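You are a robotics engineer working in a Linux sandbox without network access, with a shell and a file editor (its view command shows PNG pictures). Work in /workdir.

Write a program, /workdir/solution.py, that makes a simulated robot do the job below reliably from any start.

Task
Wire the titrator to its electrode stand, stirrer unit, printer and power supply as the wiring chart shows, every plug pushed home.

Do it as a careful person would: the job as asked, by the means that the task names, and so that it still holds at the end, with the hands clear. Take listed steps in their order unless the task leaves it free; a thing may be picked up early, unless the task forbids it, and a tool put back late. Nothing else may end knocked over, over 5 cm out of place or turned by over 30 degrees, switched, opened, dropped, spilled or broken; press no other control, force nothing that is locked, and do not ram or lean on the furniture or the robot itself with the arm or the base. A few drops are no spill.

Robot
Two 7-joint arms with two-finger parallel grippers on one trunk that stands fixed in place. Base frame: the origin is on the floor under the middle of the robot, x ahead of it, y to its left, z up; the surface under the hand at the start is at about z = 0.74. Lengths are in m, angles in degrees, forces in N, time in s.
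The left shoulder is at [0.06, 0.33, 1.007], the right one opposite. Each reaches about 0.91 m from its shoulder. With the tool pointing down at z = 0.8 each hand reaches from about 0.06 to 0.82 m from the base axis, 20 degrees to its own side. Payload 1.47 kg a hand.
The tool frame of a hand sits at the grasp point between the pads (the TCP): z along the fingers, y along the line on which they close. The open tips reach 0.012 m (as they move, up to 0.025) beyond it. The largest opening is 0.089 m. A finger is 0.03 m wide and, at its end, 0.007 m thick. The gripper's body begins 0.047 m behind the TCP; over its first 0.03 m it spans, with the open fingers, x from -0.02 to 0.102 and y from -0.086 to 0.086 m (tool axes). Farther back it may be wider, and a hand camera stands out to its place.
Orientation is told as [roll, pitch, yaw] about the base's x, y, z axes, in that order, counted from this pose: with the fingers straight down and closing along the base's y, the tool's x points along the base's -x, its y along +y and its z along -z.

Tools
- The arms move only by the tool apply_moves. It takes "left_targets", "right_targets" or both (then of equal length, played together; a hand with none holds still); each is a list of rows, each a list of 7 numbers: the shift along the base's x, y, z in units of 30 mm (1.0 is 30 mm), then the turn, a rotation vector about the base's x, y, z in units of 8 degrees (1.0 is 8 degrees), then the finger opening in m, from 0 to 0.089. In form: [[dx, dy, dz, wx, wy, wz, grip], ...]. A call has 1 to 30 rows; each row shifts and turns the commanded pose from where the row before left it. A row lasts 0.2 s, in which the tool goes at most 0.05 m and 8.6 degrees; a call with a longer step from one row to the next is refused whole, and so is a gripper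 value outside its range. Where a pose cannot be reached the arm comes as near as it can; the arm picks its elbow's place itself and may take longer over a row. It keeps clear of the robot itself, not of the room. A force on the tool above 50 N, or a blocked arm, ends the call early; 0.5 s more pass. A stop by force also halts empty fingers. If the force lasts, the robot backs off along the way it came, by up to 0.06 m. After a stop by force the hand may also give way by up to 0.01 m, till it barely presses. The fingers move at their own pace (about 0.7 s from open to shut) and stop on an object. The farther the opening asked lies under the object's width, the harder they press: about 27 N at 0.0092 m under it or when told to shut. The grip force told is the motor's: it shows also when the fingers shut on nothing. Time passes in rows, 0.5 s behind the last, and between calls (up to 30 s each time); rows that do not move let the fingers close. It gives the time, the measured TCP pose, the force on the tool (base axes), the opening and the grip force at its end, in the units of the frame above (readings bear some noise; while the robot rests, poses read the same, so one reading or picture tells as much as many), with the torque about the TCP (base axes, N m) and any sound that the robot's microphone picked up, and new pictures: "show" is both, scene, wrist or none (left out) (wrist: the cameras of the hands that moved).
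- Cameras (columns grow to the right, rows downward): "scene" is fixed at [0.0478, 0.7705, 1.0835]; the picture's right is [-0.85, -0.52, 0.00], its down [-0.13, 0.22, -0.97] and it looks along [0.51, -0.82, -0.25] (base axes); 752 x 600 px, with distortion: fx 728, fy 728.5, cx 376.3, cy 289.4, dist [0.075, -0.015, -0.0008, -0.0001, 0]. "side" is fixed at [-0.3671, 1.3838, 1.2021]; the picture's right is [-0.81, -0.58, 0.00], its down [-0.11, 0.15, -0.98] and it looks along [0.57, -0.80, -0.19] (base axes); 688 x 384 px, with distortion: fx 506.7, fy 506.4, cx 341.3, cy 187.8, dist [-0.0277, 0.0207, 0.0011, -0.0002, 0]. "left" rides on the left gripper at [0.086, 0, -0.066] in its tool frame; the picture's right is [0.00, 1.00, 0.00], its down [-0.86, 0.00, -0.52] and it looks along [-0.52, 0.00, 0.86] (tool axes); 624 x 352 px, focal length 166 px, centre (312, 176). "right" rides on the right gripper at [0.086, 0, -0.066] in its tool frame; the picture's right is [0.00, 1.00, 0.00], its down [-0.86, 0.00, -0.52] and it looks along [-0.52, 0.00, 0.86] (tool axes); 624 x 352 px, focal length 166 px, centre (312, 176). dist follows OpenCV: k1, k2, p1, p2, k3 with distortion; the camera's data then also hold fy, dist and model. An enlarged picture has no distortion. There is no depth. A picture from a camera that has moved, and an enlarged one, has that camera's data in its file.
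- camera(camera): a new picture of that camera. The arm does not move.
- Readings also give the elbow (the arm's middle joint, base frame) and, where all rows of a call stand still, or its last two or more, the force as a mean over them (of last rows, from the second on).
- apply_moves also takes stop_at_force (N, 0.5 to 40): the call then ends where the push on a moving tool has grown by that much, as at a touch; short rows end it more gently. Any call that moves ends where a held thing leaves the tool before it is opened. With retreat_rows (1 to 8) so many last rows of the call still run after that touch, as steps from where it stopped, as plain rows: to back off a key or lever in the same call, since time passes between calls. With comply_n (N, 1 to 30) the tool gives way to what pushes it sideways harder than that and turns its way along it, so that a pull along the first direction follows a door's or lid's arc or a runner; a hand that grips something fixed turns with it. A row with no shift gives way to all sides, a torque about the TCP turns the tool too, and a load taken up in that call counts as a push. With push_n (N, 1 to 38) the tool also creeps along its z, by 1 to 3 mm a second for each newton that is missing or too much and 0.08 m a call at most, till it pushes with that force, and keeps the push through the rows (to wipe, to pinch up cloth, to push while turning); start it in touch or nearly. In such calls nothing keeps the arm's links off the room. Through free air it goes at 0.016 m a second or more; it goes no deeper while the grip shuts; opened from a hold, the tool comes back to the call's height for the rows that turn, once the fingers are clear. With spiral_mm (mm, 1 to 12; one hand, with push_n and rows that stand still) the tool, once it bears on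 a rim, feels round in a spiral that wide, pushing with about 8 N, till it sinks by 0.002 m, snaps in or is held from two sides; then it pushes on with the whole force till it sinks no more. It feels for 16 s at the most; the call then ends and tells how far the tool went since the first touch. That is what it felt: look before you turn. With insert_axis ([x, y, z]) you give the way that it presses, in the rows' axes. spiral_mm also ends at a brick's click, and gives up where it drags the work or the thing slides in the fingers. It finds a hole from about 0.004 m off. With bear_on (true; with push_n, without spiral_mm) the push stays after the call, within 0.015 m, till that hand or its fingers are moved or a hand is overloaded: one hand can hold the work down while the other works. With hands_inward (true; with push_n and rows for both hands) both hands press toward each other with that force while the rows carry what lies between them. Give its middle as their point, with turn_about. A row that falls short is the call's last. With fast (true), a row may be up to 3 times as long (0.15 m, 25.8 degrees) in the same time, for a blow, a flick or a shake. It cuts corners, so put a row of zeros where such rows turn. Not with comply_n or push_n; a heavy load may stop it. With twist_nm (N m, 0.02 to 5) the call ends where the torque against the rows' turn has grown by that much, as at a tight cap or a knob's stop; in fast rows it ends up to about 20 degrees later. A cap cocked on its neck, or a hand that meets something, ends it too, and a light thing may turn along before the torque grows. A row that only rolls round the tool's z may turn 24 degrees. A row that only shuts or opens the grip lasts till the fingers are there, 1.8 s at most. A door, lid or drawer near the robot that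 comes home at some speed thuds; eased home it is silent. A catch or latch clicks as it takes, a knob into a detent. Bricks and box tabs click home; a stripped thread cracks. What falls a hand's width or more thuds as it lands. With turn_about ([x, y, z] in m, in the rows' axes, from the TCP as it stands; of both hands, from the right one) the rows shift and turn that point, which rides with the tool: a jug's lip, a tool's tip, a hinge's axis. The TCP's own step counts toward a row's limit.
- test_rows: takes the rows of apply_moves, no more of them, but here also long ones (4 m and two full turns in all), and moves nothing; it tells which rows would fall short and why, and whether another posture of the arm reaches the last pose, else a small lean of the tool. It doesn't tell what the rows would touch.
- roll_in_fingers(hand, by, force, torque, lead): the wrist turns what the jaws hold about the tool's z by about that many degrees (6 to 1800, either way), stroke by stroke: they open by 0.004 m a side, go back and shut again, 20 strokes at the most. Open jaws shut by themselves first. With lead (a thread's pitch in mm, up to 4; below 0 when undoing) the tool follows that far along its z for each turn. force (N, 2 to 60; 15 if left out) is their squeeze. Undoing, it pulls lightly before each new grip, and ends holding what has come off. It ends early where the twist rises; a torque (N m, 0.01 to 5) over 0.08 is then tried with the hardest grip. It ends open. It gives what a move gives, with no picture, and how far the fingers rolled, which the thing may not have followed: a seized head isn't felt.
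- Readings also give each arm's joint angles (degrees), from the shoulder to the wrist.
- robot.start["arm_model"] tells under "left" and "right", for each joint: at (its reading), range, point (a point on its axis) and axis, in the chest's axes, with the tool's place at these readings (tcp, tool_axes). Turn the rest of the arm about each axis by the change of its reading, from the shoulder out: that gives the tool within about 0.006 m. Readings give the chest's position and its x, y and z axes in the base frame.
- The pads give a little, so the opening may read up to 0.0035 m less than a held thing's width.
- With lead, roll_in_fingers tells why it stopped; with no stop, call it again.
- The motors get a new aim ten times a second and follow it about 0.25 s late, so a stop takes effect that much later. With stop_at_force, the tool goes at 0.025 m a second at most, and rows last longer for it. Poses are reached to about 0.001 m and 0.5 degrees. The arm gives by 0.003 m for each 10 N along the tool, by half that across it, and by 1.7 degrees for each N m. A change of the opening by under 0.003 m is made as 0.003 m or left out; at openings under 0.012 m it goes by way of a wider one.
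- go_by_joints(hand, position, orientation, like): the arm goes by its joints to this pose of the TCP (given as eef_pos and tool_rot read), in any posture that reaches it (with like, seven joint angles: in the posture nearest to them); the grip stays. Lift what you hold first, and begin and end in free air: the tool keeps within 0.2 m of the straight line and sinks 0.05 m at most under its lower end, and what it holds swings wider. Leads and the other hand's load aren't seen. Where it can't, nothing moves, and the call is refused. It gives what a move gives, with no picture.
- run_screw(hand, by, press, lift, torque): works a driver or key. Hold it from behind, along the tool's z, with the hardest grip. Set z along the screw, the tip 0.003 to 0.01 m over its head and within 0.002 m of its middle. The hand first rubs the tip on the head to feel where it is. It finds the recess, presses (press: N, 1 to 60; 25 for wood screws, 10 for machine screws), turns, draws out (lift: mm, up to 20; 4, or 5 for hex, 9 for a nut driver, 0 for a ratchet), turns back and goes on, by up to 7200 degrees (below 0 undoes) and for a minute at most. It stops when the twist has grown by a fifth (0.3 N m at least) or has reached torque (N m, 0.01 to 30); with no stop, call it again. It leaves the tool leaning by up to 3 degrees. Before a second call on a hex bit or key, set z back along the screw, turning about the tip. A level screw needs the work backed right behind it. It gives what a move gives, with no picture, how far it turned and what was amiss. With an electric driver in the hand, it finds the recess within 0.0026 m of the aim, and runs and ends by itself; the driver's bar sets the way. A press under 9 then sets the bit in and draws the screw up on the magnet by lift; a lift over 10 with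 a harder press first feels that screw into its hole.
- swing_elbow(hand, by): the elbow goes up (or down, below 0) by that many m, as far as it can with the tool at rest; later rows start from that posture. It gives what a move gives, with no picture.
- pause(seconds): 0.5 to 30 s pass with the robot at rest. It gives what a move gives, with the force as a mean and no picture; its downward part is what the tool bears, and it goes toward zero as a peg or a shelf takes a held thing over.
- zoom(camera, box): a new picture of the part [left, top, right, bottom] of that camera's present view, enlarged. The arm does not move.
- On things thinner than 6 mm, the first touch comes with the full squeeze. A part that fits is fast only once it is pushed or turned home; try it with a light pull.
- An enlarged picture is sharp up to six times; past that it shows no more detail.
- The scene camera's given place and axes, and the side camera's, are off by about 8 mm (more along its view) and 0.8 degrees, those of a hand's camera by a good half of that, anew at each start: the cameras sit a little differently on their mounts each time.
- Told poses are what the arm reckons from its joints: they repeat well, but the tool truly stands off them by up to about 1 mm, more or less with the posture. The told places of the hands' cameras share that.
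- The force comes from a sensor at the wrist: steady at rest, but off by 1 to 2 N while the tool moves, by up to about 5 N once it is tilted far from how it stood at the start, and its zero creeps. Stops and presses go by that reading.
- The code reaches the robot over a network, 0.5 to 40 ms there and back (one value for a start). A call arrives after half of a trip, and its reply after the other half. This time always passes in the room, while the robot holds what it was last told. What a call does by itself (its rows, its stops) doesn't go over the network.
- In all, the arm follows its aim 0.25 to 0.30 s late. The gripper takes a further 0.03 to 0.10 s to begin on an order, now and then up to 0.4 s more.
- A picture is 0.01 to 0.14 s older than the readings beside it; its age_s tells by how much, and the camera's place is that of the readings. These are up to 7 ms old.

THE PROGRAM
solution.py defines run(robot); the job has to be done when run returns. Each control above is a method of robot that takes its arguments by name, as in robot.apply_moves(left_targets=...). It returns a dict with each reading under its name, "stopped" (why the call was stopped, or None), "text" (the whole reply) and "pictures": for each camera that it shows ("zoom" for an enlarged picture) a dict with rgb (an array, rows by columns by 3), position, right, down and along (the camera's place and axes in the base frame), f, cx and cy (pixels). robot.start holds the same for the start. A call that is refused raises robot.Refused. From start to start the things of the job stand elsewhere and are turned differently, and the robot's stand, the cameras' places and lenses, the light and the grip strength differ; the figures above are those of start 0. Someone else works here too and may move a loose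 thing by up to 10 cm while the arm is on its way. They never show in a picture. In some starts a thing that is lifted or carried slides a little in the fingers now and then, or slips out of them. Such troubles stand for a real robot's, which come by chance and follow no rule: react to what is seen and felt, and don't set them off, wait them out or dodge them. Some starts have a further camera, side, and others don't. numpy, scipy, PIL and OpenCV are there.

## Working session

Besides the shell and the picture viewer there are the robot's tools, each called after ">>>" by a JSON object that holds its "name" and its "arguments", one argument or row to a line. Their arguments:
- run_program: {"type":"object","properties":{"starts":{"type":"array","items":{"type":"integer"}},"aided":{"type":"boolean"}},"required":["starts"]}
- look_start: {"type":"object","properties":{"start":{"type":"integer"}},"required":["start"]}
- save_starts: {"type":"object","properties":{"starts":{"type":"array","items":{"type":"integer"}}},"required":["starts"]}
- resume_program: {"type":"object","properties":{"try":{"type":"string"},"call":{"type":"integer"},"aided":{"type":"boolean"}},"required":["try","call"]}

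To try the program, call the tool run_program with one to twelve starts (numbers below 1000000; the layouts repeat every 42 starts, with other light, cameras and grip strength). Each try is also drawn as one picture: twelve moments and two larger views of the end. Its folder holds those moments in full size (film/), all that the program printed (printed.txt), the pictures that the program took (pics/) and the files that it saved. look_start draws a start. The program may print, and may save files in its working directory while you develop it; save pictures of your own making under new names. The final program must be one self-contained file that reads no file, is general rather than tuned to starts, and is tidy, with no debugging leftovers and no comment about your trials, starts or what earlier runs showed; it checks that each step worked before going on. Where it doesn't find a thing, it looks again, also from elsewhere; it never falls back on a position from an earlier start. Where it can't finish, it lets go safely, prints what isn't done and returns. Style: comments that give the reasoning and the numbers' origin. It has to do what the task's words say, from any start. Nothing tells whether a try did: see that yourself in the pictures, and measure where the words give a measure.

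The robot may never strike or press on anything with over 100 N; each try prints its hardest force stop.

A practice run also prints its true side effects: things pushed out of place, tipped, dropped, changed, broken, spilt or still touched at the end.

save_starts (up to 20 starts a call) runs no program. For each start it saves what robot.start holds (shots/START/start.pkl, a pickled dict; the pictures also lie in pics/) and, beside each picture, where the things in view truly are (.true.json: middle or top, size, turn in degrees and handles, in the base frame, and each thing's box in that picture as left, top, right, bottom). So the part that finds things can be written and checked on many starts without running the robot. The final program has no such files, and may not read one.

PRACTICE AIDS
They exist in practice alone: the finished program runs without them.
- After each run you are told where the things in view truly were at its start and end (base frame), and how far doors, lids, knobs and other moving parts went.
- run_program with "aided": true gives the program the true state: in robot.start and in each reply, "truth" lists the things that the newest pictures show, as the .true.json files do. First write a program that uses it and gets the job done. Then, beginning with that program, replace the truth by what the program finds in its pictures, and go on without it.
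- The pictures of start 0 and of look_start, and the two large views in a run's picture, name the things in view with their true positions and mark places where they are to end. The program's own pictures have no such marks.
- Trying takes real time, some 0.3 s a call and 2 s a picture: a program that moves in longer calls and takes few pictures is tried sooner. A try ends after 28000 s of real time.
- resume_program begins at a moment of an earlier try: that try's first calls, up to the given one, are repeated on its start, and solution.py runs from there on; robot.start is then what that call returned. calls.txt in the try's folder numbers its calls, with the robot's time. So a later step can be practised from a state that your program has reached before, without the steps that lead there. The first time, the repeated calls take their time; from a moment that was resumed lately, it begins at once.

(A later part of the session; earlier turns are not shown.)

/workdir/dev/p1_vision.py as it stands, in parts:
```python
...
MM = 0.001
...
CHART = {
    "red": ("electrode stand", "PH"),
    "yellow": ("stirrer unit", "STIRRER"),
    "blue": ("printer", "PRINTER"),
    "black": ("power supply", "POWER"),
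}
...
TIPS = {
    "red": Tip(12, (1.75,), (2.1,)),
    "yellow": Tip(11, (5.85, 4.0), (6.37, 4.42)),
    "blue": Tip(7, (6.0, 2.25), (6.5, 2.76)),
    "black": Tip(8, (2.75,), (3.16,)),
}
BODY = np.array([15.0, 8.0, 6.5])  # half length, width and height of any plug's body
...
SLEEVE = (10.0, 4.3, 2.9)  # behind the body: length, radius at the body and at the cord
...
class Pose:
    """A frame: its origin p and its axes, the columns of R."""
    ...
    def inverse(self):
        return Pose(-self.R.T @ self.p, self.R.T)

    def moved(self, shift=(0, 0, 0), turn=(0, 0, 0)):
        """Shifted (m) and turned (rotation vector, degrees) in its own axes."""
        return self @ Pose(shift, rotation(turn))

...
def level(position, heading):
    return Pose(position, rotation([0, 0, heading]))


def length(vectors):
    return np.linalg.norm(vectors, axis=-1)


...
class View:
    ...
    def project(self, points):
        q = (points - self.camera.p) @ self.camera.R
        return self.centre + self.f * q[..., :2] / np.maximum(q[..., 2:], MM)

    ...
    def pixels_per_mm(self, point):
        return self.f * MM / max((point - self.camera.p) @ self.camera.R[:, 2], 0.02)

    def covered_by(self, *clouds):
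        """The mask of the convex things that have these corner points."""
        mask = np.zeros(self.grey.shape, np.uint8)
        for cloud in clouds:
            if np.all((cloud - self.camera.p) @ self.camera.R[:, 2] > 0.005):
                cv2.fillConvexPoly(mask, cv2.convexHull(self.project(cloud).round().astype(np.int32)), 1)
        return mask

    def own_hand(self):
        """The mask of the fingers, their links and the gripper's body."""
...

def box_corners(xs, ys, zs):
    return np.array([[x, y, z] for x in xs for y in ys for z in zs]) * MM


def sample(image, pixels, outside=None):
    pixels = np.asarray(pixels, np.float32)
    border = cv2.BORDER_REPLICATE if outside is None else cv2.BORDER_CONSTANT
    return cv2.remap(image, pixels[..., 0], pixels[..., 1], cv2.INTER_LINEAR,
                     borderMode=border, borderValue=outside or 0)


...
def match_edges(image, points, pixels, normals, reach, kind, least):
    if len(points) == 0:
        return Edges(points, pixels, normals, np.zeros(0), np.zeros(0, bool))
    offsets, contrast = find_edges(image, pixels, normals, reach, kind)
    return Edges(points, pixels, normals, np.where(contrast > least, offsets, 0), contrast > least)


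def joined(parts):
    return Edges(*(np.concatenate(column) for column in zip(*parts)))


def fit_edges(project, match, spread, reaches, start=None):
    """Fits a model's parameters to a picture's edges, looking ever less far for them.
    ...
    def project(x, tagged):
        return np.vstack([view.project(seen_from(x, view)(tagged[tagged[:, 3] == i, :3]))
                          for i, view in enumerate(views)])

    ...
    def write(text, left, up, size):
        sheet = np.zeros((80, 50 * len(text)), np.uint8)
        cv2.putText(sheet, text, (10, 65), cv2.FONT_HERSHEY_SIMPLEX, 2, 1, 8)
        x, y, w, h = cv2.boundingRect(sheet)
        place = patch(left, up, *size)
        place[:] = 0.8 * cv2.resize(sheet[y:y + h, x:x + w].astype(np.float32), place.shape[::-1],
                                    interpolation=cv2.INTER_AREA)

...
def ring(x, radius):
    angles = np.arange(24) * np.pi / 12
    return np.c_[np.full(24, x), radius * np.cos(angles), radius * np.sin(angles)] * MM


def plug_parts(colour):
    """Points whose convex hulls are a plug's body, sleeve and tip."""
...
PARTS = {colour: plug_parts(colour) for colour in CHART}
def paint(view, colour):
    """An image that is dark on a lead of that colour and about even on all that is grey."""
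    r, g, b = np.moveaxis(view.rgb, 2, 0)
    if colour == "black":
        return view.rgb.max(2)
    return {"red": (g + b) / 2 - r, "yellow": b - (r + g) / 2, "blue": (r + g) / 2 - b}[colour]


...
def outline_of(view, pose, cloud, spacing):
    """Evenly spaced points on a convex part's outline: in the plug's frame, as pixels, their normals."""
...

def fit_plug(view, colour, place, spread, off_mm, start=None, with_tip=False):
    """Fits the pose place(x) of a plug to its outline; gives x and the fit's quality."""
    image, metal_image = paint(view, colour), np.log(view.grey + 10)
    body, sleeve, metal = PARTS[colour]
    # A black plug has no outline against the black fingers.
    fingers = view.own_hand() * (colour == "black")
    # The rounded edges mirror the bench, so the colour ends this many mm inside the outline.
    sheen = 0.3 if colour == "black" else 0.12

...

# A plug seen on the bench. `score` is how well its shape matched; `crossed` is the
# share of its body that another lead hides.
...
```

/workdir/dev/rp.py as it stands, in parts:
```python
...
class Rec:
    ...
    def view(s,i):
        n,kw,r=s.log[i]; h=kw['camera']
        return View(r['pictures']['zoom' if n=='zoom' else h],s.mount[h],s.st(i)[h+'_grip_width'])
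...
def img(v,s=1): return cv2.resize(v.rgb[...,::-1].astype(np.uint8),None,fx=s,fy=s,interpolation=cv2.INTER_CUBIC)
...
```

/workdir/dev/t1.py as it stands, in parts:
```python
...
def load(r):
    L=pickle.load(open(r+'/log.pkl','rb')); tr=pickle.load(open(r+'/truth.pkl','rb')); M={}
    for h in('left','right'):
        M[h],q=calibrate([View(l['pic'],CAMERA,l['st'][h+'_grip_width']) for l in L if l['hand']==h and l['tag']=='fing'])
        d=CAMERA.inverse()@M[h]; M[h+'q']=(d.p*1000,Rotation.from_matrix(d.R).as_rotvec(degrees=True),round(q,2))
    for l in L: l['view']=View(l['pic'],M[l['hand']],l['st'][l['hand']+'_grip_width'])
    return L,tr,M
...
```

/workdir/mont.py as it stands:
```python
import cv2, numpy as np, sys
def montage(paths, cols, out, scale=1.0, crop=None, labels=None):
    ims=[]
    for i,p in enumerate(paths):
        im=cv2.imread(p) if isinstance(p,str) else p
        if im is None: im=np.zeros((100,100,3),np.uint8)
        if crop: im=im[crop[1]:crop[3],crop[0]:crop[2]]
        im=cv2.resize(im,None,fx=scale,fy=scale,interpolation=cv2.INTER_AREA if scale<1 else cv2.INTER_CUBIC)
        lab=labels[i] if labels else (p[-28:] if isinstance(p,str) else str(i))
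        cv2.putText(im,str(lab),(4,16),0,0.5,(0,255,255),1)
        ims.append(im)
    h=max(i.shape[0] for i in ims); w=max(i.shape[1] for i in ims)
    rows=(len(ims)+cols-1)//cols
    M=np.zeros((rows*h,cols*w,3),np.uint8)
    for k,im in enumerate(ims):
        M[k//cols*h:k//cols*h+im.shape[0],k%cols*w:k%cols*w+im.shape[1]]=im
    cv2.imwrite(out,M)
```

```bash
cd /workdir && cat > dev/t10.py <<'E'
from rp import *
D=pickle.load(open('dev/held.pkl','rb')); ims=[];lab=[]
for run,i,c,v,h,onb in D:
    if (run[-2:],i) in [('t0',28),('t0',32),('t0',74),('10',113),('10',117),('10',165),('10',195),('10',202),('10',98),('t9',32),('t9',96),('10',75)]:
        s=13/v.pixels_per_mm((v.hand@h).p); im=img(v,s); u=(v.project((v.hand@h).p)*s).astype(int)
        im=(255*(im/255.)**0.7).astype(np.uint8)
        im=cv2.copyMakeBorder(im,100,100,0,0,0); ims.append(im[u[1]+100-330:u[1]+100+330,u[0]-160:u[0]+160]); lab.append('%s %d'%(run[-2:],i))
montage(ims,6,'v/m1.png',labels=lab)
E
rm -f v/m1.png; python3 dev/t10.py
```

```text
(no output)
```

View /workdir/v/m1.png

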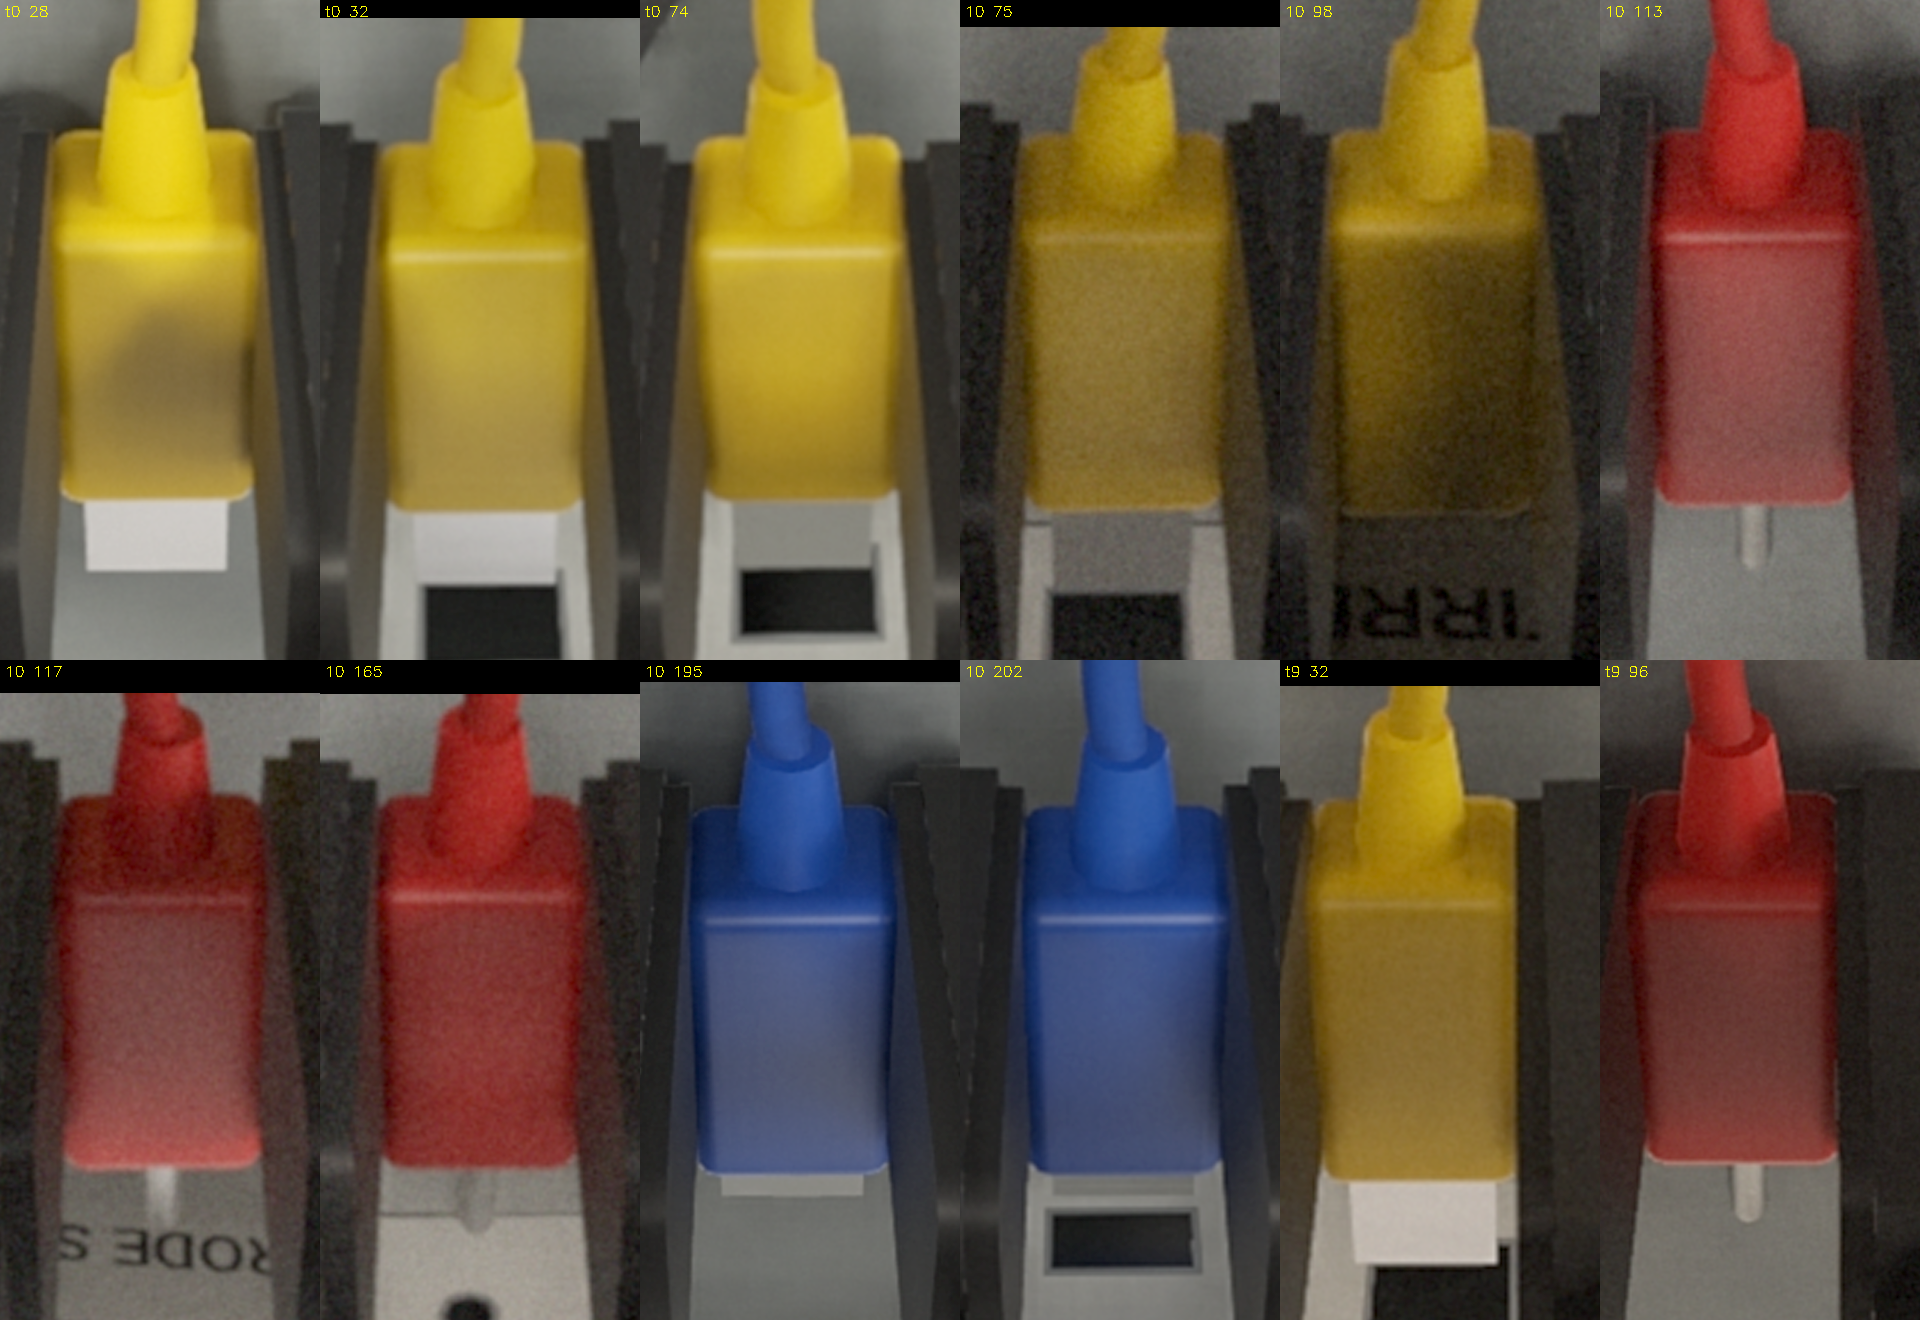

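```bash
cd /workdir && python3 - <<'E'
s=open('dev/p1_vision.py').read()
a=s.index('def fit_plug(view'); b=s.index('# A plug seen on the bench.')
new='''def fit_plug(view, colour, place, spread, off_mm, start=None):
    """Fits the pose place(x) of a plug to its outline; gives x and the fit's quality."""
    image = paint(view, colour)
    body, sleeve, metal = PARTS[colour]
    # The pads mirror a plug, and are as dark as the black one: no outline shows against them.
    fingers = view.covered_by(*map(view.hand, finger_pads(view.opening)))
    if colour == "black":
        fingers |= view.own_hand()
    # The rounded edges mirror the bench, so the colour ends this many mm inside the outline.
    sheen = 0.3 if colour == "black" else 0.12
    scale = view.pixels_per_mm(place(np.zeros(len(spread))).p)

    def project(x, points):
        return view.project(place(x)(points))

    def match(x, reach):
        pose = place(x)
        from_behind = pose.inverse()(view.camera.p)[0] < BODY[0] * MM
        cord = np.vstack([ring(-BODY[0] - SLEEVE[0] + 0.5, SLEEVE[2] - 0.7), ring(-BODY[0] - SLEEVE[0] - 8, 4)])
        parts = []
        for cloud, others in ((body, [sleeve] if from_behind else [sleeve, metal]), (sleeve, [body, cord])):
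            points, pixels, normals = outline_of(view, pose, cloud, 3)
            blocked = cv2.dilate(view.covered_by(*map(pose, others)), np.ones((5, 5))) | fingers
            free = sample(blocked.astype(np.float32), pixels[None])[0] < 0.5
            edges = match_edges(image, points[free], pixels[free], normals[free], reach, "rise", 8)
            parts.append(edges._replace(offsets=edges.offsets + sheen * scale))
        return joined(parts)

    return fit_edges(project, match, spread, np.geomspace(max(off_mm * scale, 2), 2, 5), start)


def fit_held(view, colour, hold, slack):
    """Refines a plug's pose in the hand; it may have slid by `slack` (m ahead, m up, degrees of pitch).

    Its apparent width is left free, as shade between the fingers narrows it.
    """
    def place(x):
        return view.hand @ hold.moved(x[:3], x[3:6]) @ Pose(R=np.diag([1, 1 + x[6], 1]))

    spread = [slack[0], 0.7 * MM, slack[1], 0.3, slack[2], 0.5, 0.05]
    x, quality = fit_plug(view, colour, place, spread, 4)
    return hold.moved(x[:3], x[3:6]), quality


'''
s=s[:a]+new+s[b:]
s=s.replace('''def box_corners(''','''def finger_pads(opening):
    half = opening / MM / 2
    return [box_corners((-13, 12), side * np.array([half - 1, half + 7]), (-24, 10)) for side in (-1, 1)]


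def box_corners(''')
open('dev/p1_vision.py','w').write(s)
E
cat > dev/t11.py <<'E'
from rp import *
D=pickle.load(open('dev/held.pkl','rb'))
def pitch(p): return np.degrees(-np.arcsin(p.R[2,0]))
for sl in eval(sys.argv[1]):
  E=[]
  for run,i,c,v,h,onb in D:
    if onb:
        g=Pose([h.p[0]+.002,0,0.7465-v.hand.p[2]]); hold,q=fit_held(v,c,g,(.005,.0005,2)); ref=(hold,h); e=hold
    else: e,q=fit_held(v,c,ref[0],sl)
    tip=lambda p:p([.026,0,0])*1e3
    if not onb: E.append([*(tip(e)-tip(h)),pitch(e)-pitch(h)])
    if len(sys.argv)>2: print(run[-2:],i,c,'B' if onb else ' ','tip err',tip(e)-tip(h),'pitch %.1f true %.1f'%(pitch(e),pitch(h)),'true tip move',tip(h)-tip(ref[1]),'q %.2f'%q)
  print(sl,np.mean(E,0),np.std(E,0))
E
python3 dev/t11.py "[(.002,.002,3)]" v; python3 dev/t11.py "[(.001,.001,2),(.0005,.0005,2),(.002,.001,2),(.001,.001,1),(1e-5,1e-5,.01)]"
```

```text
t0 28 yellow B tip err [-0.58 -0.33 -1.92] pitch 2.9 true 0.2 true tip move [0. 0. 0.] q 0.96
t0 32 yellow   tip err [-0.19  0.43 -1.37] pitch 3.4 true 0.2 true tip move [-0.1  -0.7  -0.96] q 1.00
t0 35 yellow   tip err [-0.89  0.22 -1.62] pitch 3.3 true 0.3 true tip move [ 0.52 -0.63 -0.62] q 1.00
t0 52 yellow   tip err [-0.74 -0.36 -2.37] pitch 2.9 true -0.4 true tip move [0.06 0.   0.35] q 0.97
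t0 58 yellow   tip err [-0.55 -0.55 -1.46] pitch 2.8 true -0.2 true tip move [-0.16  0.2  -0.48] q 0.95
t0 67 yellow B tip err [-0.92  0.33 -2.16] pitch 3.0 true -0.0 true tip move [0. 0. 0.] q 0.98
t0 71 yellow   tip err [ 0.1  -0.42 -1.5 ] pitch 5.4 true 2.6 true tip move [-1.66  0.78 -3.59] q 0.97
t0 74 yellow   tip err [-0.7  -0.28 -1.4 ] pitch 5.3 true 2.8 true tip move [-0.87  0.5  -3.66] q 0.95
t0 88 yellow   tip err [-0.12 -0.41 -1.82] pitch 5.3 true 2.9 true tip move [-1.49  0.68 -3.35] q 0.97
t0 94 yellow   tip err [-0.74 -0.52 -0.93] pitch 5.2 true 3.2 true tip move [-0.89  0.73 -4.21] q 0.97
t0 103 red B tip err [ 0.94  0.29 -1.59] pitch 4.1 true 2.3 true tip move [0. 0. 0.] q 0.81
10 33 yellow B tip err [ 0.6  -0.37 -1.6 ] pitch 4.7 true 3.0 true tip move [0. 0. 0.] q 0.96
10 37 yellow   tip err [ 0.26 -0.11 -2.21] pitch 4.9 true 3.1 true tip move [ 0.32 -0.09  0.45] q 1.00
10 40 yellow   tip err [ 0.8  -0.1  -2.36] pitch 5.0 true 3.0 true tip move [-0.16 -0.16  0.55] q 0.98
10 56 yellow   tip err [ 0.33 -0.19 -2.18] pitch 0.6 true -2.2 true tip move [-1.83 -0.04  3.71] q 0.98
10 62 yellow   tip err [ 0.53  0.06 -1.84] pitch 0.9 true -2.0 true tip move [-1.94 -0.28  3.08] q 1.00
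10 71 yellow B tip err [ 0.19  0.07 -1.79] pitch 2.3 true -0.0 true tip move [0. 0. 0.] q 0.94
10 75 yellow   tip err [-0.04  0.03 -1.45] pitch 2.4 true 0.3 true tip move [ 0.31  0.02 -0.39] q 0.93
10 78 yellow   tip err [-0.37 -0.44 -1.77] pitch 2.5 true -0.3 true tip move [ 0.62  0.4  -0.18] q 0.98
10 98 yellow   tip err [-0.45 -0.44 -1.23] pitch 0.4 true -2.5 true tip move [-0.67  0.54  0.69] q 0.80
10 104 yellow   tip err [-0.78  0.35 -1.74] pitch 0.1 true -3.1 true tip move [-0.38 -0.25  1.41] q 0.70
10 113 red B tip err [-0.29 -1.31 -1.58] pitch 2.0 true 0.0 true tip move [0. 0. 0.] q 0.94
10 117 red   tip err [ 0.43 -0.17 -1.85] pitch 2.2 true 0.5 true tip move [-0.4  -0.77 -0.06] q 1.00
10 120 red   tip err [ 0.38  0.01 -1.79] pitch 2.1 true -0.0 true tip move [-0.32 -0.95 -0.06] q 1.00
10 143 red   tip err [-0.33 -0.15 -1.86] pitch 0.1 true -2.5 true tip move [-1.03 -1.05  1.55] q 0.98
10 149 red   tip err [-0.39 -0.04 -2.19] pitch 0.2 true -2.6 true tip move [-0.95 -1.15  1.8 ] q 0.98
10 158 red B tip err [-0.36 -0.47 -1.94] pitch 2.7 true 0.0 true tip move [0. 0. 0.] q 0.98
10 162 red   tip err [-0.34 -0.39 -1.28] pitch 2.8 true -0.2 true tip move [ 0.24 -0.06 -0.89] q 0.95
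10 165 red   tip err [ 0.   -0.29 -1.92] pitch 3.0 true 0.1 true tip move [-0.2  -0.19 -0.25] q 0.98
10 179 red   tip err [ 0.19 -0.71 -2.6 ] pitch 1.0 true -2.6 true tip move [-1.56  0.32  1.54] q 0.98
10 185 red   tip err [ 0.19 -1.12 -2.57] pitch 1.1 true -3.4 true tip move [-1.59  0.61  1.49] q 1.00
10 195 blue B tip err [ 1.1  -1.29 -1.56] pitch 1.8 true -0.1 true tip move [0. 0. 0.] q 0.96
10 199 blue   tip err [ 0.73 -0.62 -1.17] pitch 1.9 true -0.1 true tip move [ 0.28 -0.75 -0.48] q 0.98
10 202 blue   tip err [ 0.92 -0.2  -1.71] pitch 1.8 true -0.8 true tip move [ 0.1  -1.22  0.11] q 0.98
10 227 blue   tip err [ 0.74 -0.82 -1.14] pitch 2.0 true -0.1 true tip move [ 0.21 -0.52 -0.65] q 0.95
10 233 blue   tip err [ 0.79 -0.89 -1.7 ] pitch 1.9 true -0.8 true tip move [ 0.13 -0.47 -0.03] q 0.98
10 242 blue B tip err [ 0.7  -0.8  -1.73] pitch 2.1 true -0.1 true tip move [0. 0. 0.] q 0.94
t9 28 yellow B tip err [-0.03 -1.92 -1.61] pitch 2.7 true 0.5 true tip move [0. 0. 0.] q 1.00
t9 32 yellow   tip err [-0.96 -1.12 -0.58] pitch 0.6 true -3.1 true tip move [-0.11 -0.65  0.1 ] q 1.00
t9 35 yellow   tip err [-0.06 -1.51 -0.89] pitch 0.5 true -3.5 true tip move [-1.02 -0.29  0.46] q 0.97
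t9 48 yellow   tip err [-0.44 -1.56 -1.05] pitch -0.3 true -4.9 true tip move [-1.07 -0.19  1.27] q 1.00
t9 54 yellow   tip err [-0.61 -0.74 -1.21] pitch 0.1 true -3.9 true tip move [-0.84 -0.94  0.99] q 1.00
t9 63 yellow B tip err [-0.73 -1.31 -1.64] pitch 2.4 true 0.3 true tip move [0. 0. 0.] q 1.00
t9 67 yellow   tip err [-0.99 -1.78 -1.14] pitch 0.3 true -2.1 true tip move [0.05 0.4  0.57] q 0.96
t9 70 yellow   tip err [-1.41 -1.81 -0.81] pitch 0.4 true -2.4 true tip move [0.35 0.46 0.26] q 1.00
t9 81 yellow   tip err [-1.4  -1.7  -1.55] pitch -6.5 true -11.3 true tip move [-1.7   0.36  6.4 ] q 1.00
t9 87 yellow   tip err [-1.46 -2.03 -1.41] pitch -6.6 true -11.0 true tip move [-1.71  0.77  6.29] q 1.00
t9 96 red B tip err [-0.34 -1.29 -1.45] pitch 2.2 true 0.3 true tip move [0. 0. 0.] q 0.98
(0.002, 0.002, 3) [-0.21 -0.57 -1.6   2.94] [0.65 0.63 0.49 0.8 ]
(0.001, 0.001, 2) [-0.1  -0.56 -1.68  2.91] [0.63 0.63 0.53 0.78]
(0.0005, 0.0005, 2) [ 0.06 -0.57 -1.78  2.82] [0.76 0.63 0.66 0.87]
(0.002, 0.001, 2) [-0.35 -0.56 -1.57  3.18] [0.71 0.62 0.53 0.91]
(0.001, 0.001, 1) [-0.06 -0.57 -1.92  3.71] [0.82 0.62 1.15 2.54]
(1e-05, 1e-05, 0.01) [ 0.43 -0.56 -2.13  4.05] [0.83 0.59 2.09 3.1 ]
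```

```bash
cd /workdir && cat > dev/t12.py <<'E'
from rp import *
import t1
D=pickle.load(open('dev/held.pkl','rb'))
TOT={'red':54,'yellow':53,'blue':49,'black':50}
H=[]
for r in sorted(glob.glob('runs/007*')):
    L,tr,M=t1.load(r)
    H+=[(l['view'],l['tag'],tr) for l in L if l['tag'] in CHART]
def pitch(p): return np.degrees(-np.arcsin(p.R[2,0]))
for bl,bh,rr,sl in eval(sys.argv[1]):
  V.BODY[:]=[bl,8,bh]; V.BODY_ROUNDING=rr; V.SLEEVE=(sl,4.3,2.9)
  for c in CHART: V.PARTS[c]=V.plug_parts(c)
  E=[]
  for run,i,c,v,h,onb in D:
    t=h.moved([(-(12-TIPS[c].length)/2+TOT[c]/2-(TOT[c]-40))*MM,0,0])  # shoulder if tip = total-40
    if onb:
        g=Pose([h.p[0],0,0.7465-v.hand.p[2]]); hold,q=fit_held(v,c,g,(.005,.0005,2)); e=hold
    else: e,q=fit_held(v,c,hold,(.002,.002,3))
    E.append([*((e([bl*MM,0,0])-t.p)*1e3),pitch(e)-pitch(h),q])
  F=[]
  for v,c,tr in H:
    T=min((level([*t['centre'][:2],.7465],t['yaw']+90).moved([(TOT[c]/2-(TOT[c]-40)-bl)*MM,0,0]) for t in tr[c+' plug']),key=lambda p:length(p.p-v.hand.p))
    x,q=fit_plug(v,c,lambda x:T.moved(x[:3],[0,0,x[3]]),[.005,.005,.0003,5],4); F.append([*x[:3]*1e3,q])
  print(bl,bh,rr,sl,'held',np.mean(E,0),np.std(E,0),'hover',np.mean(F,0),np.std(F,0))
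E
python3 dev/t12.py "[(15,6.5,2,10),(14.5,6.5,2,10),(14,6.5,2,11),(15,6.5,3,10),(15,6.5,2.5,10),(14.5,6.5,2.5,10),(14,6.5,1.5,11)]"
```

```text
15 6.5 2 10 held [ 1.83 -0.59 -1.06  2.78  0.96] [0.67 0.64 0.52 0.78 0.05] hover [ 2.97  0.08 -0.41  0.93] [1.13 0.89 0.37 0.04]
14.5 6.5 2 10 held [ 0.91 -0.55 -0.06  0.03  0.96] [0.8  0.65 0.59 0.85 0.05] hover [2.39 0.08 0.08 0.94] [1.03 0.88 0.33 0.07]
14 6.5 2 11 held [-0.24 -0.53  1.19 -3.2   0.95] [0.94 0.66 0.72 1.14 0.07] hover [2.42 0.08 0.08 0.87] [1.08 0.89 0.24 0.06]
15 6.5 3 10 held [ 1.26 -0.53  0.36 -0.99  0.92] [0.8  0.77 0.58 0.86 0.07] hover [2.73 0.08 0.46 0.88] [1.11 0.89 0.37 0.03]
15 6.5 2.5 10 held [ 1.54 -0.53 -0.36  1.    0.98] [0.72 0.72 0.54 0.74 0.05] hover [2.76 0.08 0.11 0.98] [0.95 0.89 0.34 0.03]
14.5 6.5 2.5 10 held [ 0.48 -0.51  0.78 -1.92  0.98] [0.85 0.68 0.63 0.88 0.05] hover [2.56 0.08 0.29 0.89] [1.12 0.89 0.33 0.03]
14 6.5 1.5 11 held [ 0.17 -0.56  0.37 -1.07  0.93] [0.86 0.61 0.63 1.04 0.06] hover [ 2.21  0.08 -0.05  0.87] [1.07 0.88 0.24 0.08]
```

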